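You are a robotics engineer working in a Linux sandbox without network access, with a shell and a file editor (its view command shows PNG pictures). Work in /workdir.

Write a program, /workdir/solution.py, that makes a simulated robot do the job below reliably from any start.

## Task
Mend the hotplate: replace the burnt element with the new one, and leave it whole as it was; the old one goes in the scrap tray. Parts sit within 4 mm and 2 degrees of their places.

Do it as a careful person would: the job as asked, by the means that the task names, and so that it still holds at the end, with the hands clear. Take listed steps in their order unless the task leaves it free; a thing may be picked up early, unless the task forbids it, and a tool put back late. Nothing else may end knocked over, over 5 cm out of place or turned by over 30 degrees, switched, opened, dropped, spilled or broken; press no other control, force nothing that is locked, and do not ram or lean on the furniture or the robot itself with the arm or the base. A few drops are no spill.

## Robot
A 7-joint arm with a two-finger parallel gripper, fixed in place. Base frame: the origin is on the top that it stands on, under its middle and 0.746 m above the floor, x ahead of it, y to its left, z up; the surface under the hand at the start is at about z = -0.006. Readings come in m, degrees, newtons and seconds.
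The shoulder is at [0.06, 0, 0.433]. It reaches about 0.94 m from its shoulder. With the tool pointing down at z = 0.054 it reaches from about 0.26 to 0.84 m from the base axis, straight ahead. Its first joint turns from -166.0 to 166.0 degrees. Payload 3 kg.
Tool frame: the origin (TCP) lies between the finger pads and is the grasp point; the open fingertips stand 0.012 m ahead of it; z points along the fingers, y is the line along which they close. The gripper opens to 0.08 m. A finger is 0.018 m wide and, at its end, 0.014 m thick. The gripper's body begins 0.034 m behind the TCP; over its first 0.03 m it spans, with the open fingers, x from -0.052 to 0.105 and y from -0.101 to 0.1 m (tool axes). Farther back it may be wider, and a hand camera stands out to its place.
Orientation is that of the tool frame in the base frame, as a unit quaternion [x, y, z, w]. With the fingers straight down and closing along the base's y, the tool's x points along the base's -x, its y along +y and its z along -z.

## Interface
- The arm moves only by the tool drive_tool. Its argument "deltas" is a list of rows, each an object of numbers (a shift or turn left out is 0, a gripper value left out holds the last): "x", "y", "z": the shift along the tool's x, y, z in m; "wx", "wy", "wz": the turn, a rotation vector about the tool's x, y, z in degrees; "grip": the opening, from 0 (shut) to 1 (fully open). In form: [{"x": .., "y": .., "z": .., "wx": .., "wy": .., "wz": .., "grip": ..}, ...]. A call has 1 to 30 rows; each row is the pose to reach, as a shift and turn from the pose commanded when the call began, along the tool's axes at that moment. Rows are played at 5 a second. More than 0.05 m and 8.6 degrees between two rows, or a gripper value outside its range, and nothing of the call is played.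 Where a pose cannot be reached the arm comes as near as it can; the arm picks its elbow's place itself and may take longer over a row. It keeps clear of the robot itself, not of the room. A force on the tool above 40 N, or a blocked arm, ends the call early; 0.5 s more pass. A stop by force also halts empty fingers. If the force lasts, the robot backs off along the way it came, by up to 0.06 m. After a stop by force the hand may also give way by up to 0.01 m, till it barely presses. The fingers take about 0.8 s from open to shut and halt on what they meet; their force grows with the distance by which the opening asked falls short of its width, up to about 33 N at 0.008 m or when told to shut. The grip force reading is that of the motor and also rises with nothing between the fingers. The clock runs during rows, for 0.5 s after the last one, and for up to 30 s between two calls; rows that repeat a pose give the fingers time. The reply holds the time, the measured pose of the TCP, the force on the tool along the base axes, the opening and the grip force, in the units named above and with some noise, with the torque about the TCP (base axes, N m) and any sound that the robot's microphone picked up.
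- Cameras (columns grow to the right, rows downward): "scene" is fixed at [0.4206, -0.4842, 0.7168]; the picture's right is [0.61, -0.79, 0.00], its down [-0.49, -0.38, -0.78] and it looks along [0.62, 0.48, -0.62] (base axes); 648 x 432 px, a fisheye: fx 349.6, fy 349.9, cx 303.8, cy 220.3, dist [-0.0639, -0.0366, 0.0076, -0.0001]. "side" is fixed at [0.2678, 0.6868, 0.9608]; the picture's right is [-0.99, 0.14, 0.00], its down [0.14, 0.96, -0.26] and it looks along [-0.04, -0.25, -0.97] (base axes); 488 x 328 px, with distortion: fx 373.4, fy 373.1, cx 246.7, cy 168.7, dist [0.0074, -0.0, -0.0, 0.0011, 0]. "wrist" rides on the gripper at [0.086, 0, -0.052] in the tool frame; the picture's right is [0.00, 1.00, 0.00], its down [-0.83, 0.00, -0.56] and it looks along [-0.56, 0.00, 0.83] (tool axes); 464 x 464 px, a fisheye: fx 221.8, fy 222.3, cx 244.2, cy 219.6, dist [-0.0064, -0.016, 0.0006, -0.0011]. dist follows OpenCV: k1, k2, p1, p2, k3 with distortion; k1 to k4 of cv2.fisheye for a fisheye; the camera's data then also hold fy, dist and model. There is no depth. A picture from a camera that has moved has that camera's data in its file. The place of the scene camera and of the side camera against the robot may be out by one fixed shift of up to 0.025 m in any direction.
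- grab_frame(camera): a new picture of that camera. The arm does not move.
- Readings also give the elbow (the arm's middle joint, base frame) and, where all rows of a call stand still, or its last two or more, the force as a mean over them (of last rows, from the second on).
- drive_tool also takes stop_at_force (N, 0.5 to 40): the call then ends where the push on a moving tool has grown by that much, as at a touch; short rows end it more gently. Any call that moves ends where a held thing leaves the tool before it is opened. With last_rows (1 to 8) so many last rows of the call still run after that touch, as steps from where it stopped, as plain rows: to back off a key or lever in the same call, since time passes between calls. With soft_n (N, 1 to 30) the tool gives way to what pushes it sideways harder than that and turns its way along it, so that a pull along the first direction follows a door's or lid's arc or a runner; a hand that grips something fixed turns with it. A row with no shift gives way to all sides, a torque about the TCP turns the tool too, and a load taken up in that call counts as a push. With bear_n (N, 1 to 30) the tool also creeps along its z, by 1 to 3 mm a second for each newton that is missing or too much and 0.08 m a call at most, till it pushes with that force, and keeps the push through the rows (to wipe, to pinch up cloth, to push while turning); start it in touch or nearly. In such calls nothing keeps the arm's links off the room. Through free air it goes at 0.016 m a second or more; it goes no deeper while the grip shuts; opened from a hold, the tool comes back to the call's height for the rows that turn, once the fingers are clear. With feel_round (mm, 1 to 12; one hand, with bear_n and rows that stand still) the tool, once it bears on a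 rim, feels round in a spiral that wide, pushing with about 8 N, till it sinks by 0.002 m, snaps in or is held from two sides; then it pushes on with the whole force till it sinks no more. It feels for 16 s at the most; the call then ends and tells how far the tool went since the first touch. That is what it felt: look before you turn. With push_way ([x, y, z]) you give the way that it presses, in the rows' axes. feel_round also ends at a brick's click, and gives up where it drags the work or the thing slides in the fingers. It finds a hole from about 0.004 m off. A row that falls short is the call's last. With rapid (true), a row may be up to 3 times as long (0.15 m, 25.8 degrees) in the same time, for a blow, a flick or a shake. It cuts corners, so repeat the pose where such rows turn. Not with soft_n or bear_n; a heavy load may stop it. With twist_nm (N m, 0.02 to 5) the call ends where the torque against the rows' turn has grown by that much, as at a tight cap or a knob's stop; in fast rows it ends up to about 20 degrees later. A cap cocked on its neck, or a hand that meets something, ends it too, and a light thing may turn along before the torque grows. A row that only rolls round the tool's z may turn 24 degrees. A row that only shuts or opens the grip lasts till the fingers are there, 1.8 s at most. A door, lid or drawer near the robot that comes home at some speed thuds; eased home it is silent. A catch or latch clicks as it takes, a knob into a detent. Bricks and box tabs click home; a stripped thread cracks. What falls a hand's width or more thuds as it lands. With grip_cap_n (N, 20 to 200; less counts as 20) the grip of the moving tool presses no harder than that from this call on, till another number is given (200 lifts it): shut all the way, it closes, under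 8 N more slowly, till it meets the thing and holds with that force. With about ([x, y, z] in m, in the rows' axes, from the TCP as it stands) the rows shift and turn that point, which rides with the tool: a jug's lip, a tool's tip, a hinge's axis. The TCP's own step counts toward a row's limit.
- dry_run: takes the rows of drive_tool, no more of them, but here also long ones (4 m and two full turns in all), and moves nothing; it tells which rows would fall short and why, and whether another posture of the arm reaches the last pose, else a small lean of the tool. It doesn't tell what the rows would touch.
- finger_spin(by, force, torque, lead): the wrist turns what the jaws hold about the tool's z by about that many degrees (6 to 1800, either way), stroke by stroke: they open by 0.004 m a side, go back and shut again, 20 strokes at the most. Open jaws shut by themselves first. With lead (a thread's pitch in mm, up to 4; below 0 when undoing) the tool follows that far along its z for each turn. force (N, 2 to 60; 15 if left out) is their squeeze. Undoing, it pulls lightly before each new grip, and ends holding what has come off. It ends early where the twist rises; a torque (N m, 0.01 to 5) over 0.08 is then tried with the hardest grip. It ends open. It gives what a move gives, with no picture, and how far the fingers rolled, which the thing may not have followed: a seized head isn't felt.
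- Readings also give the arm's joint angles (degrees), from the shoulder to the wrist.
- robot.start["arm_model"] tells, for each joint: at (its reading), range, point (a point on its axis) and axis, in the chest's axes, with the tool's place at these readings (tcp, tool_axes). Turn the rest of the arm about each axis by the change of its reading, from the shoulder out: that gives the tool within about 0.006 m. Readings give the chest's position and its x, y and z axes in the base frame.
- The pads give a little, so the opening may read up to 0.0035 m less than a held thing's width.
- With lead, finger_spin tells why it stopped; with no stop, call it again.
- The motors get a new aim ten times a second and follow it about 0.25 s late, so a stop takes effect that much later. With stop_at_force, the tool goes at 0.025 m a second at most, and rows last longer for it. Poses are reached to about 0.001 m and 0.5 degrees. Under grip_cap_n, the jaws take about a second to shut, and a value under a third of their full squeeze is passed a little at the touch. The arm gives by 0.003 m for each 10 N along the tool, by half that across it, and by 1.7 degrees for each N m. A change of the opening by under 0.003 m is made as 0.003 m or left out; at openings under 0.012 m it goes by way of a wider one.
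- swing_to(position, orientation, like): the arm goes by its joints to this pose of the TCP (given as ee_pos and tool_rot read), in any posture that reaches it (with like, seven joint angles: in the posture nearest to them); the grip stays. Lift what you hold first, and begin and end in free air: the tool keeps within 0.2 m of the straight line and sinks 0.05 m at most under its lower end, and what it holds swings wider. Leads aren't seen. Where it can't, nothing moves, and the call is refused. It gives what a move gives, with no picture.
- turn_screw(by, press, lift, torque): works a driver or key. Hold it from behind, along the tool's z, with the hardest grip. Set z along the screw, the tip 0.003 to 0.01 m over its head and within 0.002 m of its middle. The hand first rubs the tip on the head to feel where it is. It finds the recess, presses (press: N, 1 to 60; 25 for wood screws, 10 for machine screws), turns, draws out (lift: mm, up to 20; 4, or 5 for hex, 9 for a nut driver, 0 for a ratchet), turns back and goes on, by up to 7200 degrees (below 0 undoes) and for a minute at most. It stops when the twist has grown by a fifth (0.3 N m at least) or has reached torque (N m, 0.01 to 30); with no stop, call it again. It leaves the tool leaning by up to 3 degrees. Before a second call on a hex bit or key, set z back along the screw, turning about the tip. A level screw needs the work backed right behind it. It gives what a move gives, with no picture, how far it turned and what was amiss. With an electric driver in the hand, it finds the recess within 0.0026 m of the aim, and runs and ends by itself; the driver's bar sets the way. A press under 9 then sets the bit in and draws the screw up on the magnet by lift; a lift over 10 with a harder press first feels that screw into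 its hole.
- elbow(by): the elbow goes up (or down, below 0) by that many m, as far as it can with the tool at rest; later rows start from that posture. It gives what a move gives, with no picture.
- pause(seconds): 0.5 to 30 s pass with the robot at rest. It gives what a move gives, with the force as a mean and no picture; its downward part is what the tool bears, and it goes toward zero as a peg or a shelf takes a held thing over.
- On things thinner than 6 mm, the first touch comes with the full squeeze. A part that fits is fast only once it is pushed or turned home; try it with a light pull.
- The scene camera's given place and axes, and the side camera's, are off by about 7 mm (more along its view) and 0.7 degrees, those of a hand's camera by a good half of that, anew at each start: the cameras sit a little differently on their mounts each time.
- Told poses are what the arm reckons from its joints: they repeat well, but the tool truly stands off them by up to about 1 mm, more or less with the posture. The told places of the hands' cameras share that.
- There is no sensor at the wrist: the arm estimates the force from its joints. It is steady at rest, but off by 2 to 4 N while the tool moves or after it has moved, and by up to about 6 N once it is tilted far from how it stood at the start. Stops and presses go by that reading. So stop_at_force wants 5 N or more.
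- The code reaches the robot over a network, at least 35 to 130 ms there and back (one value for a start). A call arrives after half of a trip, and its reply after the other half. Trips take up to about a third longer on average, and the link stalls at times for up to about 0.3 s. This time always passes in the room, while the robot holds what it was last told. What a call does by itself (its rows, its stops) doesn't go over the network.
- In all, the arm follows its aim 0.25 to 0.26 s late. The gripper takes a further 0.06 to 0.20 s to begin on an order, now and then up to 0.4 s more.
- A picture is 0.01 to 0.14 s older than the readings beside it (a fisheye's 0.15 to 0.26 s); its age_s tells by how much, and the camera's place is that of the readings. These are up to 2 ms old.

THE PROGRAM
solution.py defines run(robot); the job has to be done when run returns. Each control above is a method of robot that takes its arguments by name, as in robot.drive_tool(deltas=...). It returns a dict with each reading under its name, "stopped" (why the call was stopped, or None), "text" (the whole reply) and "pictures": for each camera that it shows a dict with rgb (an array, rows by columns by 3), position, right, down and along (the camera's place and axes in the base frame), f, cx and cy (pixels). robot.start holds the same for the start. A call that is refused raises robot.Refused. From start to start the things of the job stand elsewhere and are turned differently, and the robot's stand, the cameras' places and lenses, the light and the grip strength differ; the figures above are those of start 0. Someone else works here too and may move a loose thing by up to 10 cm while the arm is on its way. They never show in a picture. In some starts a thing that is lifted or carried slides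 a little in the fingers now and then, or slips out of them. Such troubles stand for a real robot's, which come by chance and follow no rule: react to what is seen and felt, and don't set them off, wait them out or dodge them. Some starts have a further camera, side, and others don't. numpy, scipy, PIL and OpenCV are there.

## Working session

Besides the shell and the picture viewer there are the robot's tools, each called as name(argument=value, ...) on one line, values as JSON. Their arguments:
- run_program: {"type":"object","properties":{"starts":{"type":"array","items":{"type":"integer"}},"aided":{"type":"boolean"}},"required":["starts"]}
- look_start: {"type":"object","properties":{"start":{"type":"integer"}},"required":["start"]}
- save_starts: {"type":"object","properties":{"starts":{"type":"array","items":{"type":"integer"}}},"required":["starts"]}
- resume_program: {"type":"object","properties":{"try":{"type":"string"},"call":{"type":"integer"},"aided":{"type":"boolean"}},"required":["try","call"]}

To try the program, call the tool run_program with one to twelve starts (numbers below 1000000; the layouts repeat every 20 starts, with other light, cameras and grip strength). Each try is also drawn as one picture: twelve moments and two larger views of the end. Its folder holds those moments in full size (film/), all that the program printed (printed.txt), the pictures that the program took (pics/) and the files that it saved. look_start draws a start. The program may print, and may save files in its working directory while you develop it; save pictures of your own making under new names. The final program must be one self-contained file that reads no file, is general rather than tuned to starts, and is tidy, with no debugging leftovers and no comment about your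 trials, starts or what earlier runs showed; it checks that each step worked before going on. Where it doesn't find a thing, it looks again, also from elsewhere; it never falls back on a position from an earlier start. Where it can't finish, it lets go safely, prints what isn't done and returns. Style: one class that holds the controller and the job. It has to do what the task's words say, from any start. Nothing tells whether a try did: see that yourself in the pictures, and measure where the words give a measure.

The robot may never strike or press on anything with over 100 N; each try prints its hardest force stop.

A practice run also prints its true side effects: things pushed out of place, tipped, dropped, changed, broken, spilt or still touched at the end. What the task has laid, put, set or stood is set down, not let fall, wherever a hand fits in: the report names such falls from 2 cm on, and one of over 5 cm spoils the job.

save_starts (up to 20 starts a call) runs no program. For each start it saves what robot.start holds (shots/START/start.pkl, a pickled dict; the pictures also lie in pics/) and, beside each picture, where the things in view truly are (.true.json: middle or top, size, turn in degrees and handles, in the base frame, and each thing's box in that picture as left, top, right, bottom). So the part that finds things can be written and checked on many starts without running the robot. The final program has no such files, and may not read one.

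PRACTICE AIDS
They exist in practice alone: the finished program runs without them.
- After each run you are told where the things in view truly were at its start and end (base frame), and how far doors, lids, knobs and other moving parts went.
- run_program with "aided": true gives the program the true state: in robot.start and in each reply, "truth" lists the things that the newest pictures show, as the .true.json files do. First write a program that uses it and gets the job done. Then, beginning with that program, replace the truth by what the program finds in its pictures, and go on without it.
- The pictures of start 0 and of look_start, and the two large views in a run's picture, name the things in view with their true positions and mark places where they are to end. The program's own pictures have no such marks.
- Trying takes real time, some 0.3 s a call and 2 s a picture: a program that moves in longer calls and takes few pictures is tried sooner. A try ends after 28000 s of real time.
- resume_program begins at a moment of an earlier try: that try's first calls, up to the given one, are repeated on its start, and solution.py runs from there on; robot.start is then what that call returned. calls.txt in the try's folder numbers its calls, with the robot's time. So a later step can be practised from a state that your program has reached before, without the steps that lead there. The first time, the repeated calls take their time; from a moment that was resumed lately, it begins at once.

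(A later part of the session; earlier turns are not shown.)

```bash
cd /workdir && ls && cat mk.sh && cat control.py
```

```text
ba.pkl
ba.py
base.py
cam.py
col.py
control.py
dims.py
e1.py
e2.py
e3.py
e4.py
harness.py
info.py
mk.sh
mont.py
mounts.pkl
o0.txt
o1.txt
pics
runs
shots
sol.py
solution.py
start0
t1.py
t2.py
t3.py
t4.py
t5.py
t6.py
t7.py
t8.py
t9.py
tr.py
tv.py
vision.py
#!/bin/bash
# mk.sh            -> clean solution ; mk.sh dev '{drops}' seed -> with harness
cd /workdir; cat vision.py control.py > solution.py; cp solution.py sol.py
if [ "$1" = dev ]; then echo "DROPS=${2:-dict()}; SEED=${3:-0}" >> solution.py; cat harness.py >> solution.py; fi
python -c "import solution"


# ---------------------------------------------------------------- the hand

DOWN = np.diag([-1.0, 1.0, -1.0, 1.0])
SHOULDER = np.array([0.06, 0.0, 0.0])
STAND = [-0.2, -0.145, -0.1], [0.145, 0.225, 0.1]
HAND = np.array([[x, side * y, -z] for z in (0.034, 0.07, 0.11) for side in (-1, 1)
                 for x, y in ((-0.052, 0.02), (-0.04, 0.06), (-0.04, 0.1), (0.04, 0.1), (0.04, 0.05), (0.108, 0.02))])
FAST, CARRY, SLOW, CREEP = 0.04, 0.025, 0.004, 0.001    # m a row


def raised(pose, height):
    return make_pose(pose[:3, 3] + UP * height, pose[:3, :3])


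def at_height(pose, height):
    return raised(pose, height - pose[2, 3])


def backed(tool, distance):
    return tool @ make_pose(-UP * distance)


def apart(pose, other):
    """The level distance between two poses."""
    return np.linalg.norm(pose[:2, 3] - other[:2, 3])


def azimuth(place):
    return np.degrees(np.arctan2(place[1], place[0] - SHOULDER[0]))


def roll_of(tool):
    """The hand's turn against the direction from the shoulder; the wrist's range is centred on 45."""
    return wrap(yaw_of(tool @ DOWN) - azimuth(tool[:3, 3]) - 45) + 45


def pointing_down(place, roll, pitch=0):
    return make_pose(place, turn('z', azimuth(place) + roll) @ turn('y', pitch)) @ DOWN


def path(start, goal, step):
    """Poses along a straight line, turning the way round that the wrist allows."""
    twist = np.r_[np.zeros(5), roll_of(goal) + azimuth(goal[:3, 3]) - roll_of(start) - azimuth(start[:3, 3])]
    rest = offset(goal, nudged(start, twist))
    count = int(max(np.linalg.norm(rest[:3]) / step, (abs(twist[5]) + np.linalg.norm(rest[3:])) / 5.5)) + 1
    return [nudged(nudged(start, twist * share), rest * share) for share in np.arange(1, count + 1) / count]


def box_distance(points, low, high):
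    """The least distance of the points from a box, below zero inside it."""
    beyond = np.maximum(np.subtract(low, points), np.subtract(points, high))
    return (np.linalg.norm(beyond.clip(0), axis=-1) + beyond.max(-1).clip(None, 0)).min()


def require(condition, complaint):
    if not condition:
        raise RuntimeError(complaint)


# ---------------------------------------------------------------- the job

class Mender:
    """Drives the arm and does the job. A step that goes wrong raises RuntimeError and is tried again."""

    def __init__(self, robot):
        self.robot = robot
        self.mount = np.eye(4)     # how the wrist camera sits off its told place
        self.poses = {}            # where each thing was last seen
        self.held = None           # the part in the fingers
        self.in_hand = None        # its pose in the tool's frame
        self.snapped = False       # whether the new element has gone home
        self.spots = []            # bare places on the table
        self.random = np.random.default_rng(0)
        self.setbacks = 0          # failed tries at the present step
        self.note(robot.start)

    def run(self):
        steps = [('find the hotplate', self.survey),
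                 ('take the grid off', lambda: self.bring('grid', 'table', self.grid_is_aside)),
                 ('put the burnt element in the tray', lambda: self.bring('burnt element', 'tray', self.is_scrapped)),
                 ('fit the new element', lambda: self.bring('new element', 'case', self.element_is_home)),
                 ('put the grid back', lambda: self.bring('grid', 'case', self.grid_is_home))]
        while steps and self.persist(*steps[0]):
            steps.pop(0)
        self.persist('clear the hand', self.withdraw)
        print('Not done: ' + '; '.join(words for words, _ in steps) if steps else 'The hotplate is mended.')

    def persist(self, words, step):
        for self.setbacks in range(8):
            try:
                if self.setbacks:
                    self.free_hand()
                step()
                return True
            except (RuntimeError, self.robot.Refused) as trouble:
                print(f'Trying to {words}: {trouble}')
        return False

    # -------- moving

    def note(self, reply):
        """Take in the readings of a reply."""
        self.reply = reply
        self.tool = make_pose(reply['ee_pos'], Rotation.from_quat(reply['tool_rot']).as_matrix())
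        if self.held:
            kind = self.held
            self.poses[kind] = self.tool @ self.in_hand
            if reply['width'] < 0.012:
                self.held = None
                raise RuntimeError(f'the {kind} slipped out of the fingers')

    def drive(self, poses, grip=None, **options):
        rows = [dict(zip(('x', 'y', 'z', 'wx', 'wy', 'wz'), offset(np.linalg.inv(self.tool) @ pose, np.eye(4)).tolist()))
                for pose in poses]
        self.note(self.robot.drive_tool(deltas=rows if grip is None else [dict(row, grip=grip) for row in rows], **options))
        return self.reply['stopped']

    def move(self, goal, step, rest=0, **options):
        """Go straight to goal; gives why the move was stopped, if it was."""
        poses = path(self.tool, goal, step) + [goal] * rest
        for part in np.array_split(poses, (len(poses) + 29) // 30):
            if self.drive(part, **options):
                break
        return self.reply['stopped']

    def go(self, goal, step=None):
        """Move through free air."""
        stopped = self.move(goal, step or (CARRY if self.held else FAST))
        require(not stopped, stopped)
        require(np.linalg.norm(offset(goal, self.tool)[:3]) < 0.008, 'the arm fell short')

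    def feel(self, goal, step=CREEP):
        """Move until a touch; gives how far the goal still is."""
        self.move(goal, step, stop_at_force=7)
        return np.linalg.norm(offset(goal, self.tool)[:3])

    def bear(self, rise):
        """Aim that much higher, against whatever holds the tool; gives the upward force on it."""
        self.move(raised(self.tool, rise), CREEP, rest=3)
        return self.reply['contact_force'][2]

        self.drive([self.tool] * 2, grip=opening)

    @property
    def top(self):
        return self.poses['case'][2, 3]

    def safe_height(self):
        """The tool's height at which it, and what it holds, passes over the things on the bench."""
        if 'board' not in self.poses:
            return 0.35
        if not self.held:
            return self.top + 0.11
        highest, radius = (KNOB_TOP, GRID_RADIUS) if self.held == 'grid' else (RING_TOP, DISC_RADIUS)
        droop = radius * np.sin(np.radians(tilt_of(self.poses[self.held])))
        return self.top + highest + 0.022 + self.in_hand[2, 3] + droop

    def rise(self):
        if self.tool[2, 3] < self.safe_height() - 0.002:
            self.go(at_height(self.tool, self.safe_height()), CARRY / 2)

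    def travel(self, goal):
        """Go up and across, to end above goal."""
        self.rise()
        self.go(at_height(goal, max(goal[2, 3], self.safe_height())))

    def clearance(self, tool):
        """The room between the hand's body and the stand, the case, the leaflet behind the board and the table."""
        points = transform(tool, HAND)
        by_case, by_board = (transform(np.linalg.inv(self.poses[name]), points) for name in ('case', 'board'))
        above_table = by_board[:, 2] + TABLE_DEPTH
        return min(box_distance(points, *STAND),
                   box_distance(by_case, [-CASE_HALF, -CASE_HALF, -0.1], [CASE_HALF, CASE_HALF, RING_TOP]),
                   0.9 * (BOARD_HALF[1] + 0.005 + above_table / 2 - by_board[:, 1]).min(),
                   above_table.min() - BOARD_HEIGHT - TRAY_HEIGHT / 2)

    def strain(self, tool):
        """How awkward a pose of the hand is; after setbacks chance has a say, so that other ways get tried."""
        roll = roll_of(tool)
        return (((roll - 30) / 120) ** 2 + 0.3 * max(0, -85 - roll, roll - 175)
                + (max(0, 0.028 - self.clearance(tool)) / 0.008) ** 2 + self.setbacks * self.random.random() / 2)

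    # -------- looking

    def look(self):
        """Take a picture at rest. It also tells how a held part sits in the fingers."""
        self.note(self.robot.pause(seconds=0.5))
        picture = self.robot.grab_frame(camera='wrist')['pictures']['wrist']
        view = make_view(picture, self.tool, self.reply['width'], self.mount)
        if self.held:
            guesses = [backed(self.tool, -slide) @ self.in_hand for slide in (0, 0.004, 0.008)]
            found = best_fit(self.held, guesses, [view], CLOSE)
            require(found.sure > SURE, f'cannot see how the {self.held} sits in the fingers')
            self.poses[self.held], self.in_hand = found.pose, np.linalg.inv(self.tool) @ found.pose
            blank_out(view, self.held, found.pose)
        return view

    def look_from(self, place, roll, pitch=0):
        """Look down from above a place, keeping within the arm's easy reach."""
        out = np.r_[place[:2], 0] - SHOULDER
        out *= np.clip(np.linalg.norm(out), 0.3, 0.7) / np.linalg.norm(out)
        self.travel(pointing_down(SHOULDER + out + UP * place[2], roll, pitch))
        return self.look()

    def accept(self, kind, found):
        """Keep a sure finding. Of the four turns in which a square thing looks alike, the nearest to its last counts."""
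        if found.sure > SURE:
            quarters = 0 if MODELS[kind].knob else round((yaw_of(self.poses[kind]) - yaw_of(found.pose)) / 90)
            self.poses[kind] = spun(found.pose, 90 * quarters)
        return found.sure > SURE

    def follow(self, kind, views):
        """Find the case or the tray in views of where it was."""
        height = self.poses['board'][2, 3] - (CASE_HEIGHT if kind == 'tray' else 0)
        return self.accept(kind, find(kind, views, at_height(self.poses[kind], height), 0.15, [height], FLAT))

    def locate(self, kind):
        """Find a thing from two sides: where it was last, or else anywhere on the bench."""
        board, last = self.poses['board'], self.poses[kind]
        sweep = [board @ make_pose([x, y, 0]) for x in (-0.24, 0, 0.24) for y in (0, -0.24)]
        for number, near in enumerate([last, last] + sorted(sweep, key=lambda pose: apart(pose, last))):
            x, y, _ = transform(np.linalg.inv(board), near[:3, 3])
            place = transform(board, [x, min(y, 0.06), 0.15 if number or self.held else 0])
            rolls = sorted((-40, 120) if number == 1 else (0, 80), key=lambda roll: abs(roll - roll_of(self.tool)))
            views = [self.look_from(place, roll) for roll in rolls]
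            if kind != 'case' and apart(near, self.poses['case']) < 0.05:
                self.follow('case', views)
            if (self.follow(kind, views) if kind in ('case', 'tray')
                    else self.accept(kind, find_part(kind, views, near, 0.18, self.top))):
                return views
        raise RuntimeError(f'cannot find the {kind}')

    def scout(self):
        """Find the case and the tray beside it, first from where the hand is and then from all round."""
        side = 1 if azimuth(self.tool[:3, 3]) > 0 else -1
        circuit = [SHOULDER + turn('z', side * angle) @ [0.45, 0, 0] for angle in (45, 90, 45, 0, -45, -90)]
        for place, roll in [(self.tool[:3, 3], roll_of(self.tool))] + [(place, 20 * self.setbacks) for place in circuit]:
            views = [self.look_from(place, roll)]
            case = find('case', views, at_height(make_pose(place), TABLE_DEPTH), 0.55, [TABLE_DEPTH], LEVEL)
            if case.sure < SURE / 2 or apart(case.pose, make_pose(SHOULDER)) < 0.2:
                continue
            views = [self.look_from(case.pose[:3, 3], 0)]
            case = find('case', views, case.pose, 0.3, [TABLE_DEPTH], LEVEL)
            foot = raised(case.pose, -CASE_HEIGHT)
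            tray = find('tray', views, foot, 0.4, [foot[2, 3]], LEVEL)
            if min(case.sure, tray.sure) > SURE:
                away = case.pose[:3, 3] - tray.pose[:3, 3]
                return max((spun(case.pose, a) for a in range(0, 360, 90)), key=lambda pose: pose[:3, 0] @ away), tray.pose
        raise RuntimeError('no hotplate with a tray beside it is in sight')

    def survey(self):
        """Find the hotplate, calibrate the camera on it, and note the bare places on the table before it."""
        self.poses = {}
        case, tray = self.scout()
        self.poses = {'case': case, 'board': case}
        views = [self.look_from(raised(case, height)[:3, 3], roll, pitch) for height, roll, pitch in
                 ((0.24, -50, 0), (0.11, -50, 0), (0.13, 10, 30), (0.11, 40, 0), (0.11, 130, 0), (0.24, 100, 0))]
        self.mount, case = fit_mount(case, views)
        for view in views:
            view.camera = view.told @ self.mount
        require(min(support(MODELS['case'], case, [view]) for view in views) > 0.3, 'the views of the case disagree')
        self.poses = {'case': case, 'board': case, 'grid': case, 'burnt element': case, 'tray': tray,
                      'new element': case @ make_pose([0.24, 0, -CASE_HEIGHT])}
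        spots = [case @ make_pose([x, -BOARD_HALF[1] - 0.115, -TABLE_DEPTH]) for x in np.arange(-0.3, 0.31, 0.03)]
        self.spots = [spot for spot in spots if looks_bare(spot[:3, 3], GRID_RADIUS + 0.015, views)]
        require(self.spots, 'there is no room on the table for the grid')

    # -------- handling

    def bring(self, kind, site, is_there):
        """Bring a part to the table, the tray or the case, and see that it is there."""
        if is_there(self.locate(kind)):
            return
        self.take(kind, site)
        self.put(site)
        require(is_there(self.locate(kind)), f'the {kind} is not where it should be')

    def placings(self, kind, site):
        """The poses, in the site's frame, in which a part may be put down there, each with a cost."""
        if site == 'case':
            return [(spun(np.eye(4), a), 10 * bool(a)) for a in range(0, 360, 90 if kind == 'grid' else 180)]
        return [(spun(make_pose(UP * (TRAY_FLOOR if site == 'tray' else 0)), a), 0) for a in range(0, 360, 15)]

    def easiest_placing(self, kind, site, grip):
        return min(((placing, cost + self.strain(self.poses[site] @ placing @ grip))
                    for placing, cost in self.placings(kind, site)), key=lambda choice: choice[1])

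    def choose_grip(self, kind, site):
        """The tool's pose in the part's frame: across the grid's crossing, or on the knob with a socket in sight."""
        def cost(grip):
            here = self.strain(self.poses[kind] @ grip)
            if site != 'case':
                return here
            return here + self.easiest_placing(kind, site, grip)[1] + (0 if kind == 'grid' else 4 * grip[1, 0] ** 6)

        height, every = (GRID_TOP, 90) if kind == 'grid' else (KNOB_TOP, 10)
        return min((spun(make_pose(UP * height), angle) @ DOWN for angle in range(0, 360, every)), key=cost)

    def take(self, kind, site):
        grip = self.choose_grip(kind, site)
        hover = backed(self.poses[kind] @ grip, 0.045)
        self.travel(hover)
        self.go(hover, CARRY)
        views = [self.look()]
        if self.sits_in_case(kind, 0.006, 180) and site != 'case':
            require(self.follow('case', views) and self.sits_in_case(kind, 0.01, 180), 'the case has moved')
            self.poses[kind] = make_pose(self.poses['case'][:3, 3], turn('z', yaw_of(self.poses[kind])))
        else:
            require(self.accept(kind, best_fit(kind, [self.poses[kind]], views, CLOSE)), f'the {kind} has moved')
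        goal = self.poses[kind] @ grip
        self.set_grip(0.58)
        self.feel(backed(goal, 0.02), SLOW)
        require(self.feel(goal) < 0.004, f'the fingers met something on the way to the {kind}')
        if self.reply['stopped']:
            self.bear(0.001)
        self.set_grip(0.0)
        require(0.02 < self.reply['width'] < 0.036, f'the fingers did not shut on the {kind}')
        self.held, self.in_hand = kind, np.linalg.inv(self.tool) @ self.poses[kind]
        require(self.comes_free(), f'the {kind} is stuck')
        self.go(raised(self.tool, 0.012), SLOW)
        self.rise()
        self.look()

    def comes_free(self):
        """Pull lightly at the held part. If it is fast, ease off and let go of it."""
        if self.bear(0.006) > -11.5:
            return True
        self.bear(-0.006)
        self.let_go()
        return False

    def let_go(self):
        """Open part way, as the fingers' backs would catch in the grid, and fully once they are clear."""
        self.held = None
        self.set_grip(0.55)
        self.go(backed(self.tool, 0.035), 2 * SLOW)
        self.set_grip(1.0)

    def choose_spot(self):
        """The handiest bare place on the table that no loose thing is near."""
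        others = [self.poses[kind] for kind in ('grid', 'burnt element', 'new element', 'tray') if kind != self.held]

        def cost(spot):
            reach = apart(spot, make_pose(SHOULDER))
            return (apart(spot, self.poses['case']) + 8 * max(0, 0.38 - reach, reach - 0.68)
                    + 12 * max(0, 0.14 - box_distance(spot[None, :3, 3], *STAND))
                    + 30 * sum(max(0, 0.22 - apart(spot, other)) for other in others)
                    + self.setbacks * self.random.random() / 10)

        return min(self.spots, key=cost)

    def put(self, site):
        """Carry the held part to the table, the tray or the case, line it up, set it down and let go."""
        kind = self.held
        if site == 'table':
            self.poses[site] = self.choose_spot()
        placing, _ = self.easiest_placing(kind, site, np.linalg.inv(self.in_hand))

        def aim(height):
            return raised(self.poses[site] @ placing @ np.linalg.inv(self.in_hand), height)

        self.travel(aim(0))
        views = [self.look()]
        if site != 'table' and not (self.follow(site, views) and apart(self.tool, aim(0)) < 0.01):
            self.locate(site)
            placing, _ = self.easiest_placing(kind, site, np.linalg.inv(self.in_hand))
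            self.travel(aim(0))
            views = [self.look()]
        hover = RING_TOP + 0.009 if site == 'case' else 0.04
        self.go(aim(hover), 2 * SLOW)
        for _ in range(3 if site == 'case' else 0):
            require(self.follow(site, views + [self.look()]) and apart(self.tool, aim(0)) < 0.01, 'the case has moved')
            error = offset(aim(hover), self.tool)
            if np.linalg.norm(error[:2]) < 0.0007 and np.linalg.norm(error[3:]) < 0.8:
                break
            self.feel(aim(hover), 2 * CREEP)
        self.feel(aim(-0.006))
        require(self.reply['stopped'], f'nothing bears the {kind}')
        if site == 'case':
            self.press_home()
        require(self.tool[2, 3] - aim(0)[2, 3] < (0.005 if site == 'case' else 0.012), f'the {kind} does not go down')
        if (kind, site) == ('new element', 'case') and not self.snapped:
            self.snapped = not self.comes_free()
            require(self.snapped, 'the new element does not hold')
        else:
            self.let_go()

    def press_home(self):
        """Press in small steps: lightly while the part finds its seat, and the element then firmly till it snaps."""
        start, pushed, self.snapped = self.tool[2, 3], 0.0, self.snapped and self.held == 'grid'
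        while pushed < 0.03:
            force = self.bear(-0.0015)
            pushed += 0.0015
            seating = self.held == 'new element' and self.poses[self.held][2, 3] - self.top < 0.005
            if self.held == 'new element' and any(word in str(self.reply.get('heard')) for word in ('snap', 'click')):
                self.snapped = True
                break
            if self.reply['stopped']:
                return
            if force > (31 if seating else 3 if self.held == 'grid' else 14):
                break
        self.bear(pushed - (start - self.tool[2, 3]))

    def free_hand(self):
        """After a setback: set down what the hand holds, on the table or else where it is, and stand clear."""
        if self.held and self.comes_free():
            try:
                self.put('table')
            except (RuntimeError, self.robot.Refused):
                if self.held:
                    self.feel(at_height(self.tool, self.top - TABLE_DEPTH))
                    self.let_go()
        self.rise()
        self.set_grip(1.0)

    def withdraw(self):
        self.free_hand()
        self.go(at_height(self.tool, max(self.tool[2, 3], 0.28)))

    # -------- checks

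    def sits_in_case(self, kind, distance, degrees):
        pose = np.linalg.inv(self.poses['case']) @ self.poses[kind]
        return (np.linalg.norm(pose[:3, 3]) < distance and tilt_of(pose) < degrees
                and abs(wrap(yaw_of(pose), 90 if kind == 'grid' else 180)) < degrees)

    def grid_is_aside(self, views):
        return all(apart(self.poses['grid'], self.poses[other]) > 0.2 for other in ('case', 'tray', 'new element'))

    def is_scrapped(self, views):
        if apart(self.poses['burnt element'], self.poses['tray']) < 0.15:
            self.follow('tray', views)
        x, y, z = transform(np.linalg.inv(self.poses['tray']), self.poses['burnt element'][:3, 3])
        return max(abs(x), abs(y)) < TRAY_HALF - DISC_RADIUS + 0.003 and z < TRAY_FLOOR + 0.007

    def element_is_home(self, views):
        return self.snapped and self.sits_in_case('new element', 0.004, 6)

    def grid_is_home(self, views):
        return self.sits_in_case('grid', 0.0028, 1.3)


def run(robot):
    Mender(robot).run()
```

```bash
cd /workdir && cat vision.py && cat harness.py
```

```text
"""Mend the hotplate: grid off, burnt element into the scrap tray, new element in, grid back on.

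Things are found in the wrist camera's pictures by fitting models of their edges. A pose is a 4 x 4
matrix in the base frame; lengths are in m, angles in degrees, forces in N.
"""
from types import SimpleNamespace as Record

import cv2
import numpy as np
from scipy.spatial.transform import Rotation

UP = np.array([0.0, 0.0, 1.0])

# Measures of the parts. A part's origin is the middle of its foot. The case's origin is the middle
# of its steel top, with x along the pins and away from the tray, and y toward the leaflet.
CASE_HALF, CASE_HEIGHT, STEEL_HALF, RING_TOP = 0.1, 0.058, 0.096, 0.011
TRAY_HALF, TRAY_HEIGHT, TRAY_FLOOR = 0.08, 0.028, 0.004
BOARD_HALF, BOARD_HEIGHT = (0.34, 0.145), 0.009
DISC_RADIUS, DISC_TOP, KNOB_RADIUS, KNOB_TOP = 0.0597, 0.0118, 0.0127, 0.0262
SOCKET_OFFSET, SOCKET_RADIUS, COIL_START, COIL_PITCH, COIL_TURNS = 0.02, 0.0048, 0.028, 0.0076, 3.5
GRID_RADIUS, GRID_TOP, BAR_HALF, BAR_FOOT, BAR_END = 0.081, 0.042, 0.0035, 0.031, 0.0785
TABLE_DEPTH = CASE_HEIGHT + BOARD_HEIGHT
FOOT_RING, UPPER_RING = (0.074, 0.0805, 0.0, 0.007), (0.044, 0.0488, 0.034, 0.04)


# ---------------------------------------------------------------- geometry

def turn(axis, degrees):
    return Rotation.from_euler(axis, degrees, degrees=True).as_matrix()


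def wrap(angle, period=360.0):
    return (angle + period / 2) % period - period / 2


def make_pose(place, axes=np.eye(3)):
    """One pose, or a stack of poses from a stack of places."""
    pose = np.zeros(np.shape(place)[:-1] + (4, 4))
    pose[..., :3, :3], pose[..., :3, 3], pose[..., 3, 3] = axes, place, 1.0
    return pose


def transform(pose, points):
    """Points given in a pose's frame, in the frame that the pose is given in."""
    points = np.asarray(points, float)
    if pose.ndim == 2:
        return points @ pose[:3, :3].T + pose[:3, 3]
    return points @ pose[:, :3, :3].transpose(0, 2, 1) + pose[:, None, :3, 3]


def nudged(pose, step):
    """The pose shifted by step[:3] and turned about its origin by the rotation vector step[3:]."""
    axes = Rotation.from_rotvec(step[..., 3:], degrees=True).as_matrix() @ pose[..., :3, :3]
    return make_pose(pose[..., :3, 3] + step[..., :3], axes)


def offset(pose, origin):
    """The step that nudges origin to pose."""
    spin = Rotation.from_matrix(pose[:3, :3] @ origin[:3, :3].T).as_rotvec(degrees=True)
    return np.r_[pose[:3, 3] - origin[:3, 3], spin]


def yaw_of(pose):
    return np.degrees(np.arctan2(pose[1, 0] - pose[0, 1], pose[0, 0] + pose[1, 1]))


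def tilt_of(pose):
    return np.degrees(np.arccos(np.clip(pose[2, 2], -1, 1)))


def spun(pose, degrees):
    """The pose turned about its own z."""
    return pose @ make_pose(np.zeros(3), turn('z', degrees))


def compass(count):
    """Level unit vectors, evenly spread."""
    angles = (np.arange(count) + 0.5) * 2 * np.pi / count
    return np.c_[np.cos(angles), np.sin(angles), np.zeros(count)]


def ramp(value, zero, one):
    return np.clip((value - zero) / (one - zero), 0, 1)


# ---------------------------------------------------------------- models of the things

# What changes across an edge: mixes of red, green and blue, one of which grows on the way outward.
GREENER = np.array([[-1.5, 3.0, -1.5]])
OFF_IRON = np.array([[1.0, 0.0, 0.0], [0.0, -0.2, -0.2]])
OFF_SOOT = np.array([[1.0, 0.0, 0.0], [2.0, -2.0, 0.0]])
OFF_CREAM = np.array([[0.5, 0.5, 0.5], [-0.5, -0.5, -0.5], [2.5, 0.0, -2.5], [-2.5, 0.0, 2.5]])
BRASS_TO_CREAM = np.array([[-0.4, 0.0, 1.4]])
BRASS_TO_SOOT = np.array([[-1.0, -0.5, 1.5]])


def edge(points, side, face, always=False):
    """Rows of edge samples: place, direction, the normals of the two faces that meet there, and
    whether the edge also shows where it is no part of the outline."""
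    side, face = (np.broadcast_to(normal, points.shape) for normal in (side, face))
    return np.c_[points, np.cross(side, face), side, face, np.full(len(points), always)]


def circle(radius, height, count, face=UP, inward=False, always=False, middle=0.0):
    out = compass(count)
    return edge(out * radius + [middle, 0, height], -out if inward else out, face, always)


def fourfold(rows, start=0):
    """Points or edge samples, repeated at quarter turns."""
    copies = []
    for angle in range(start, start + 360, 90):
        copy = np.array(rows, float)
        for column in range(0, copy.shape[1] - 2, 3):
            copy[:, column:column + 3] = copy[:, column:column + 3] @ turn('z', angle).T
        copies.append(copy)
    return np.vstack(copies)


def square(half, height, count, always=False):
    points = np.linspace([half, -0.88 * half, height], [half, 0.88 * half, height], count)
    return fourfold(edge(points, [1, 0, 0], UP, always))


def make_model(edges, cues, enough, knob=False, grazing=0.0):
    """edges: samples, with what changes across them. cues: a colour, points that have it and points that
    lack it. enough: the likeness that leaves no doubt. grazing: the flattest sight of a far edge."""
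    return Record(edges=edges, cues=cues, enough=enough, knob=knob, grazing=grazing)


def case_model():
    cue = 'green', square(CASE_HALF - 0.0015, -0.001, 7)[:, :3], square(0.088, 0, 7)[:, :3]
    return make_model([(square(STEEL_HALF, 0, 30, True), GREENER)], [cue], 0.25, grazing=0.9)


def tray_model():
    foot = square(TRAY_HALF - 0.002, 0, 15) * np.r_[np.ones(11), -1, 1]
    cue = 'red', square(0.074, 0.022, 7)[:, :3], square(0.09, 0.022, 7)[:, :3]
    return make_model([(np.vstack([square(TRAY_HALF, TRAY_HEIGHT - 0.001, 15), foot]), GREENER / 2)], [cue], 0.5)


def element_model(burnt):
    ring = compass(24)
    top = UP * DISC_TOP
    outline = np.vstack([ring * 0.055, ring[::2] * 0.034]) + top, np.vstack([ring, ring[::2]]) * 0.069 + UP * 0.008
    sockets = np.vstack([circle(SOCKET_RADIUS, DISC_TOP, 20, always=True, middle=x)
                         for x in (-SOCKET_OFFSET, SOCKET_OFFSET)])
    if burnt:
        rims = np.vstack([circle(DISC_RADIUS, DISC_TOP, 90), circle(DISC_RADIUS, 0, 90, -UP)])
        return make_model([(rims, OFF_SOOT), (sockets, BRASS_TO_SOOT)], [('dark', *outline)], 0.6, knob=True)
    rims = np.vstack([circle(DISC_RADIUS, DISC_TOP, 90, always=True), circle(KNOB_RADIUS, KNOB_TOP, 24, always=True)])
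    coil = np.vstack([ring * 0.051, ring * 0.037]) + top, np.vstack([ring * 0.06, ring * 0.025]) + top
    return make_model([(rims, OFF_CREAM), (sockets, BRASS_TO_CREAM)], [('cream', *outline), ('speckled', *coil)],
                      0.4, knob=True)


def grid_model():
    rims = np.vstack([circle(radius, height, count, face, inward)
                      for (inner, outer, foot, top), count in ((FOOT_RING, 56), (UPPER_RING, 32))
                      for radius, inward in ((inner, True), (outer, False))
                      for height, face in ((foot, -UP), (top, UP))])
    rims = rims[abs(abs(rims[:, 0]) - abs(rims[:, 1])) > 0.012]
    bars = [edge(np.linspace([0.014, y * BAR_HALF, z], [far, y * BAR_HALF, z], 14), [0, y, 0], face)
            for y in (-1, 1) for z, face, far in ((GRID_TOP, UP, 0.075), (BAR_FOOT, -UP, 0.068))]
    legs = [edge(np.linspace([BAR_END, y * BAR_HALF, 0.012], [BAR_END, y * BAR_HALF, 0.04], 5), [0, y, 0], [1, 0, 0])
            for y in (-1, 1)]
    spoke, beside = np.linspace([0.025, 0, 0.038], [0.076, 0, 0.038], 4), np.array([0, 0.012, 0])
    ring, low = compass(16), UP * 0.004
    cue = ('dark', np.vstack([fourfold(np.vstack([spoke, spoke]), 45), ring * 0.077 + low, ring * 0.077 + low]),
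           np.vstack([fourfold(np.vstack([spoke + beside, spoke - beside]), 45), ring * 0.09 + low, ring * 0.066 + low]))
    return make_model([(np.vstack([rims, fourfold(np.vstack(bars + legs), 45)]), OFF_IRON)], [cue], 0.4)


MODELS = {'case': case_model(), 'tray': tray_model(), 'grid': grid_model(),
          'burnt element': element_model(True), 'new element': element_model(False)}


# ---------------------------------------------------------------- pictures

def pixels(lens, points):
    """Columns and rows of points given in the camera's frame."""
    x, y, z = points[..., 0], points[..., 1], points[..., 2]
    k = np.r_[lens.get('dist', []), np.zeros(5)]
    if lens.get('model') == 'fisheye':
        across = np.sqrt(x * x + y * y) + 1e-9
        angle = np.minimum(np.arctan2(across, z), 1.4)
        a2 = angle * angle
        scale = angle * (1 + a2 * (k[0] + a2 * (k[1] + a2 * (k[2] + a2 * k[3])))) / across
        u, v = x * scale, y * scale
    else:
        z = np.maximum(z, 0.6 * np.hypot(x, y) + 1e-9)
        x, y = x / z, y / z
        r2 = x * x + y * y
        scale = 1 + r2 * (k[0] + r2 * (k[1] + r2 * k[4]))
        u = x * scale + 2 * k[2] * x * y + k[3] * (r2 + 2 * x * x)
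        v = y * scale + 2 * k[3] * x * y + k[2] * (r2 + 2 * y * y)
    return np.stack([lens['cx'] + lens['f'] * u, lens['cy'] + lens.get('fy', lens['f']) * v], -1)


def project(view, points, camera=None):
    camera = view.camera if camera is None else camera
    return pixels(view.lens, (points - camera[:3, 3]) @ camera[:3, :3])


def sample(image, at):
    """An image's values at a two-dimensional array of pixel places."""
    return cv2.remap(image, at.astype(np.float32), None, cv2.INTER_LINEAR)


def clear_sight(lens, camera_in_tool, width):
    """1 where the picture shows the room, 0 on the hand and outside the lens's circle."""
    rows, columns = lens['rgb'].shape[:2]
    mask = np.zeros((rows, columns), np.uint8)
    radius = max(rows, columns) * (0.475 if lens.get('model') == 'fisheye' else 1)
    cv2.circle(mask, (columns // 2, rows // 2), int(radius), 1, -1)
    solids = [[[x, side * (width / 2 + y), z] for x in (-0.012, 0.012)
               for y, z in ((-0.002, 0.014), (0.017, 0.014), (0.033, -0.03), (-0.002, -0.04), (0.033, -0.04))]
              for side in (-1, 1)]
    solids += [[[x, y + dy, -0.033] for x in (-0.3, 0.04) for dy in (0, 0.02)] + [[0, y, -0.2], [0, y + 0.02, -0.2]]
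               for y in np.arange(-0.16, 0.15, 0.02)]
    for corners in solids:
        at = pixels(lens, transform(np.linalg.inv(camera_in_tool), corners))
        cv2.fillConvexPoly(mask, cv2.convexHull(at.round().astype(np.int32)), 0)
    return mask.astype(np.float32)


def make_view(picture, tool, width, mount):
    """A white-balanced wrist picture with its camera's pose; mount corrects the pose as told."""
    axes = Rotation.from_matrix(np.c_[picture['right'], picture['down'], picture['along']]).as_matrix()
    told = make_pose(picture['position'], axes)
    clear = clear_sight(picture, np.linalg.inv(tool) @ told @ mount, width)
    rgb = picture['rgb'].astype(np.float32)
    shown = rgb[clear > 0]
    pale = shown[np.ptp(shown, axis=1) <= 0.35 * shown.max(1)]
    pale = pale if len(pale) > 1000 else shown
    white = np.median(pale[pale[:, 2] >= np.percentile(pale[:, 2], 50)], axis=0)
    return Record(lens=picture, told=told, camera=told @ mount, clear=clear, rgb=rgb / (white + 1), maps={})


def blank_out(view, kind, pose):
    """Mark what a held thing hides as out of sight."""
    points = np.vstack([rows[:, :3] for rows, _ in MODELS[kind].edges])
    cv2.fillConvexPoly(view.clear, cv2.convexHull(project(view, transform(pose, points)).astype(np.int32)), 0)
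    view.maps.clear()


def colour_map(view, colour, blur):
    """Three layers: how like the colour a pixel is, a tone whose step by 1 is a clear contrast, and clear sight."""
    if (colour, blur) not in view.maps:
        red, green, blue = cv2.split(np.log(cv2.GaussianBlur(view.rgb, (0, 0), 0.8) + 0.05))
        light, warm = (red + green + blue) / 3, red - blue
        if colour == 'green':
            like = tone = ramp(green - red, 0.04, 0.16) * ramp(light, -1.8, -1.4) * ramp(green - blue, -0.1, 0)
        elif colour == 'red':
            like = tone = ramp(red - 2 * green + blue, 0.15, 0.45) * ramp(red - green, 0.2, 0.4)
        elif colour == 'dark':
            like, tone = ramp(red, -0.3, -0.8), -red / 0.6
        elif colour == 'brass':
            like = tone = ramp(warm - cv2.blur(warm, (25, 25)), 0, 0.5)
        elif colour == 'cream':
            like, tone = ramp(warm, -0.06, 0.03) * ramp(warm, 0.42, 0.3) * ramp(light, -1.2, -0.8), warm / 0.15
        else:
            corners = cv2.cornerMinEigenVal(np.log(view.rgb.mean(2) + 0.05), 5)
            like, tone = ramp(warm, 0.5, 0.35) * ramp(light, -1.3, -0.9), np.log(abs(corners) + 1e-4) / 2
        layers = cv2.merge([like, tone])
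        if colour in ('green', 'dark'):
            layers = cv2.dilate(layers, np.ones((2 * blur - 1,) * 2))
        view.maps[colour, blur] = np.dstack([cv2.GaussianBlur(layers, (0, 0), blur), view.clear])
    return view.maps[colour, blur]


# ---------------------------------------------------------------- finding things

# How far a pose may be off its guess: the shift along x, y, z and the turn about them.
FLAT = np.array([0.01, 0.01, 0.001, 0.05, 0.05, 6])
LEVEL = np.array([0.01, 0.01, 0.008, 0.05, 0.05, 6])
FREE = np.array([0.01, 0.01, 0.01, 8, 8, 6])
CLOSE = np.array([0.003, 0.003, 0.003, 1.5, 1.5, 4])
SURE = 0.38


def cue_score(cue, poses, views, blur):
    """For each pose, 0 to 1: the cue's colour shows where it should and stands out from what is beside it."""
    colour, *probes = cue
    points, total, seen = [transform(poses, probe) for probe in probes], 0.0, 0.0
    for view in views:
        scale = view.lens['f'] / (abs(view.camera[2, 3] - poses[0, 2, 3]) + 0.03)
        layers = colour_map(view, colour, max(1, round(blur * scale)))
        inside, outside = (sample(layers, project(view, p)) for p in points)
        step = inside[..., 1] - outside[..., 1]
        step = np.clip(abs(step) if colour == 'cream' else step, -1 if colour == 'speckled' else 0, 1)
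        clear = inside[..., 2] * outside[..., 2]
        total, seen = total + (clear * inside[..., 0] * step).mean(1), seen + clear.mean(1)
    return total / np.maximum(seen + 0.1, 0.5)


def likeness(model, poses, views, blur):
    return np.concatenate([np.mean([cue_score(cue, batch, views, blur) for cue in model.cues], axis=0)
                           for batch in np.array_split(poses, len(poses) // 4000 + 1)])


def lattice(model, middle, reach, heights, step=0.012):
    """Level poses that cover a round patch."""
    line = np.arange(-np.floor(reach / step), reach / step) * step
    places = np.array([[middle[0] + x, middle[1] + y, z] for x in line for y in line for z in heights
                       if x * x + y * y <= reach * reach])
    return np.concatenate([make_pose(places, turn('z', yaw)) for yaw in range(0, 1 if model.knob else 90, 10)])


def best_apart(poses, scores, count, apart):
    """The best poses, no two of them nearer together than apart."""
    scores, chosen = scores.copy(), []
    for _ in range(count):
        chosen.append(poses[scores.argmax()])
        scores[np.linalg.norm(poses[:, :3, 3] - chosen[-1][:3, 3], axis=1) < apart] = -1
    return chosen


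def climb(model, pose, views, spread):
    """Better a pose's likeness by ever smaller random steps."""
    random = np.random.default_rng(0)
    for scale in (1, 0.7, 0.5, 0.35, 0.2, 0.12):
        steps = random.normal(size=(300, 6)) * spread * scale
        steps[0] = 0
        scores = likeness(model, nudged(pose, steps), views, 0.003 * scale)
        pose = nudged(pose, steps[np.argsort(-scores)[:8]].mean(0))
    return pose


def past_knob(points, eye):
    """Which points of an element are not hidden by its knob from an eye, all in the element's frame."""
    sight, visible = eye - points, np.ones(points.shape[:-1], bool)
    for height in (0.018, 0.022, KNOB_TOP - 0.0005):
        crossing = points[..., :2] + sight[..., :2] * (height - points[..., 2:]) / sight[..., 2:]
        visible &= (points[..., 2] > height) | (np.linalg.norm(crossing, axis=-1) > KNOB_RADIUS + 0.0015)
    return visible


def match_edges(model, pose, view, reach):
    """Seek each visible edge sample across its edge, up to reach pixels away. Gives rows of: the
    sample's place on the thing, the pixel found, the edge's normal in the picture, a weight."""
    eye = transform(np.linalg.inv(pose), view.camera[:3, 3])
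    steps = np.arange(-reach - 1.5, reach + 1.6, 0.5)
    matches = [np.zeros((0, 8))]
    for rows, change in model.edges:
        sight = eye - rows[:, :3]
        side, face = ((sight * rows[:, c:c + 3]).sum(1) for c in (6, 9))
        visible = np.where(rows[:, 12] > 0, face > np.maximum(0, -side * model.grazing), side * face < 0)
        if model.knob:
            visible &= past_knob(rows[:, :3], eye)
        rows = rows[visible]
        if not len(rows):
            continue
        outward = rows[:, 6:9] + rows[:, 9:12] * (1 - rows[:, 12:])
        at, ahead, out = (project(view, transform(pose, rows[:, :3] + 1e-4 * way)) for way in (0, rows[:, 3:6], outward))
        along = (ahead - at) / (np.linalg.norm(ahead - at, axis=1, keepdims=True) + 1e-12)
        normal = along[:, ::-1] * [1, -1]
        normal *= np.sign((normal * (out - at)).sum(1))[:, None]
        line = at[:, None] + normal[:, None] * steps[:, None]
        profile = sum(sample(view.rgb, line + along[:, None] * shift) for shift in (-1.2, 0, 1.2)) / 3
        slope = ((profile[:, 4:] - profile[:, :-4]) @ change.T).max(2) / (profile.mean((1, 2))[:, None] + 0.1)
        before, here, after = slope[:, :-2], slope[:, 1:-1], slope[:, 2:]
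        peaks = np.where((here >= before) & (here > after), here, 0)
        pick = np.arange(len(rows)), (np.sqrt(peaks.clip(0)) * np.exp(-0.7 * (steps[3:-3] / reach) ** 2)).argmax(1)
        bend = np.minimum(before[pick] - 2 * here[pick] + after[pick], -1e-9)
        shift = steps[3:-3][pick[1]] + np.clip(0.25 * (before[pick] - after[pick]) / bend, -0.5, 0.5)
        clear = sample(view.clear, line).min(1) > 0.9
        matches.append(np.c_[rows[:, :3], at + normal * shift[:, None], normal, ramp(peaks[pick], 0.03, 0.12)][clear])
    return np.vstack(matches)


def misses(matches, pose, view, camera=None):
    """By how many pixels the model's edges miss those found."""
    return ((project(view, transform(pose, matches[:, :3]), camera) - matches[:, 3:5]) * matches[:, 5:7]).sum(1)


def solve(errors, weights, values, spread, tolerance):
    """Robust least squares for values that are expected within spread of zero."""
    probes = np.diag(spread * 1e-3)
    start = errors(values)
    slopes = np.array([(errors(values + probe) - start) * 1e3 for probe in probes]).T
    change = np.zeros(len(values))
    for _ in range(6):
        trust = weights / (1 + ((start + slopes @ change) / tolerance) ** 2) ** 2 / tolerance ** 2
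        change = -np.linalg.solve(slopes.T * trust @ slopes + np.eye(len(values)),
                                  slopes.T @ (trust * start) + values / spread)
    return values + change * spread


def support(model, pose, views):
    """The share of the thing's visible edges that the pictures bear out."""
    matches = [match_edges(model, pose, view, 3) for view in views]
    hits = np.concatenate([m[:, 7] * ramp(abs(misses(m, pose, v)), 1.5, 0.5) for m, v in zip(matches, views)])
    return hits.sum() / max(len(hits), 40)


def fit(model, guess, views, spread, start):
    """Going from start, the pose within about spread of guess whose edges lie best on those in the views."""
    step = offset(start, guess)
    for reach in (7, 5, 3, 2, 2):
        matches = [match_edges(model, nudged(guess, step), view, reach) for view in views]

        def errors(values):
            pose = nudged(guess, values)
            return np.concatenate([misses(m, pose, v) for m, v in zip(matches, views)])

        step = solve(errors, np.vstack(matches)[:, 7], step, spread, reach / 2)
    return nudged(guess, step)


def turned_to_sockets(pose, views):
    """An element's pose, turned so that its x points to the socket at which the coil begins."""
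    rings = compass(180)[:, None] * SOCKET_OFFSET + compass(12) * (SOCKET_RADIUS - 0.001) + UP * DISC_TOP
    brass = 0.0
    for view in views:
        layers = sample(colour_map(view, 'brass', 1), project(view, transform(pose, rings)))
        eye = transform(np.linalg.inv(pose), view.camera[:3, 3])
        brass += (layers[..., 0] * layers[..., 2] * past_knob(rings, eye)).mean(1)
    angle = 2 * (brass[:90] + brass[90:]).argmax() + 1
    laps = COIL_TURNS - np.arange(600) / 200
    radii = COIL_START + COIL_PITCH * laps
    coil = np.c_[radii * np.cos(2 * np.pi * laps), radii * np.sin(2 * np.pi * laps), np.full(len(laps), DISC_TOP)]
    return min((spun(pose, angle), spun(pose, angle + 180)),
               key=lambda way: sum(sample(v.rgb, project(v, transform(way, coil))[None]).mean() for v in views))


def best_fit(kind, guesses, views, spread):
    """The best pose that the guesses lead to, and how sure it is, from 0 to 1."""
    model, random = MODELS[kind], np.random.default_rng(0)

    def attempt(guess, start):
        pose = fit(model, guess, views, spread, start)
        alike = ramp(likeness(model, pose[None], views, 0)[0], model.enough / 4, model.enough)
        return Record(guess=guess, pose=pose, sure=support(model, pose, views) * alike)

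    tries = [attempt(guess, guess) for guess in guesses]
    for _ in range(10):
        best = max(tries, key=lambda found: found.sure)
        tries.append(attempt(best.guess, nudged(best.pose, random.normal(size=6) * spread * 0.5)))
    return max(tries, key=lambda found: found.sure)


def find(kind, views, near, reach, heights, spread):
    """Seek a thing at the pose near and within reach of it."""
    model = MODELS[kind]
    poses = lattice(model, near[:3, 3], reach, heights)
    peaks = best_apart(poses, likeness(model, poses, views, 0.004), 5, 0.02)
    found = best_fit(kind, [near] + [climb(model, peak, views, spread) for peak in peaks], views, spread)
    return best_fit(kind, [turned_to_sockets(found.pose, views)], views, spread / 2) if model.knob else found


def find_part(kind, views, near, reach, top):
    """Seek a loose part, lying flat on the table, the board or the case (whose top is given), or else leaning."""
    flat = find(kind, views, near, reach, [top - TABLE_DEPTH, top - CASE_HEIGHT, top], FLAT)
    leaning = find(kind, views, flat.pose, reach, top + np.arange(-0.06, 0.03, 0.02), FREE) if flat.sure < 0.8 else flat
    return leaning if leaning.sure > flat.sure + 0.08 else flat


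def looks_bare(middle, radius, views):
    """Whether a round patch is all pale table top."""
    points = (np.linspace(0, radius, 6)[:, None, None] * compass(24) + middle)
    pale = np.zeros(points.shape[:2], bool)
    for view in views:
        at = project(view, points)
        rgb = sample(cv2.blur(view.rgb, (5, 5)), at)
        pale |= (sample(view.clear, at) > 0.9) & (rgb.min(2) > 0.35) & (rgb.min(2) > 0.72 * rgb.max(2))
    return pale.mean() > 0.98


def fit_mount(guess, views):
    """How the camera sits on its mount, and the case's pose, from views of the case from several sides."""
    model, values = MODELS['case'], np.zeros(12)
    spread = np.r_[0.01, 0.01, 0.01, 0.05, 0.05, 5, np.full(3, 0.002), np.full(3, 0.12)]
    matches = [match_edges(model, best_fit('case', [guess], [view], spread[:6]).pose, view, 2) for view in views]

    def errors(values):
        case, mount = nudged(guess, values[:6]), nudged(np.eye(4), values[6:])
        return np.concatenate([misses(m, case, v, v.told @ mount) for m, v in zip(matches, views)])

    for tolerance in (20, 4, 1.5, 1):
        values = solve(errors, np.vstack(matches)[:, 7], values, spread, tolerance)
    return nudged(np.eye(4), values[6:]), nudged(guess, values[:6])


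# ===== development harness
import sys as _sys, pickle as _pk, traceback as _tb
np.set_printoptions(precision=1,suppress=True,linewidth=200)
_N={'case':'hotplate case','grid':'pan grid','tray':'scrap tray'}
def _tp(T,k):
    t=T[_N.get(k,k)]; R=turn('z',t['yaw']); c=np.array(t['centre'])
    return make_pose(c+{'case':R@[0,.0055,.0235]}.get(k,0),R),t['tilt']
class Dev(Mender):
    def __init__(s,robot):
        s.T={}; s.n=0; s.drops=dict(DROPS); g=robot.grab_frame
        s.rnd=np.random.default_rng(int(robot.start['pictures']['wrist']['rgb'].sum())+SEED)
        class R:
            def __getattr__(_,k): return getattr(robot,k)
            def grab_frame(_,**k): r=g(**k); s.tru(r); return r
        super().__init__(R())
    def tru(s,r):
        for t in r.get('truth') or []: s.T[t['name']]=t
    def note(s,r):
        s.tru(r)
        if r.get('heard'): print('  HEARD',r['t'],r['heard'],r['contact_force'])
        if r['stopped']: print('  STOP',r['t'],r['stopped'][:75],r['ee_pos'])
        super().note(r)
    def err(s,k,p):
        if _N.get(k,k) not in s.T: return (p[:3,3]*1e3,round(yaw_of(p),1),round(tilt_of(p),1))
        t,tilt=_tp(s.T,k); c=transform(p,UP*{'case':0,'grid':.0215,'tray':.014}.get(k,.0135))
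        return f"err {(c-t[:3,3])*1e3} yaw {wrap(yaw_of(p)-yaw_of(t),{'n':360,'b':180,'t':90}.get(k[0],360)):.1f} tilt {tilt_of(p):.1f}/{tilt}"
    def look(s):
        s.n+=1
        try: return super().look()
        finally:
            _pk.dump(dict(pictures={'wrist':_L[0]},T=dict(s.T),tool=s.tool,width=s.reply['width'],mount=s.mount,poses=dict(s.poses),held=s.held),open(f'v{s.n}.pkl','wb'))
            print('look',s.n,'t',s.reply['t'],'roll',round(roll_of(s.tool)),s.held or '',s.err(s.held,s.poses[s.held])+f' sure {_S[0]:.2f}' if s.held and s.T else '')
    def accept(s,k,f):
        ok=super().accept(k,f); print('  accept',k,ok,round(f.sure,2),s.err(k,s.poses[k] if ok else f.pose)); return ok
    def bear(s,d):
        f=super().bear(d); print('  bear',round(d*1e3,1),s.reply['contact_force'],'z',round((s.tool[2,3]-s.top)*1e3,1)); return f
    def survey(s):
        super().survey(); print('survey',s.err('case',s.poses['case']),offset(s.mount,np.eye(4))*[1e3,1e3,1e3,10,10,10],len(s.spots))
    def set_grip(s,o):
        super().set_grip(o)
        if o==0: print('  shut',s.reply['width'],s.reply['contact_force'],'clear',round(s.clearance(s.tool),3),s.reply['joint angles'])
    def travel(s,goal):
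        k=s.held
        if k and s.drops.get(k) and apart(goal,s.tool)>.12 and s.rnd.random()<s.drops[k]:
            s.drops[k]=0; s.rise(); P=path(s.tool,at_height(goal,s.safe_height()),CARRY)[:30]; i=int(s.rnd.integers(len(P)))
            rows=[dict(zip(('x','y','z','wx','wy','wz'),offset(np.linalg.inv(s.tool)@p,np.eye(4)).tolist()),**({'grip':.5} if j>=i else {})) for j,p in enumerate(P[:i+4])]
            print('FORCED DROP',k,i,len(P)); s.robot.drive_tool(deltas=rows); s.note(s.robot.drive_tool(deltas=[{'grip':0}]*3))
        super().travel(goal)
_mv,_bf=make_view,best_fit; _L=[0]; _S=[0]
def make_view(p,*a): _L[0]=p; return _mv(p,*a)
def best_fit(*a): f=_bf(*a); _S[0]=f.sure; return f
def run(robot):
    out=_sys.stdout; _sys.stdout=open('log.txt','w',buffering=1); d=Dev(robot)
    try: d.run()
    except Exception: _tb.print_exc(file=_sys.stdout)
    finally: _sys.stdout.close(); _sys.stdout=out
    L=open('log.txt').read().splitlines(); print('\n'.join(l[:130] for l in L if l.startswith(('Try','FORCED')) or l is L[-1]))
```

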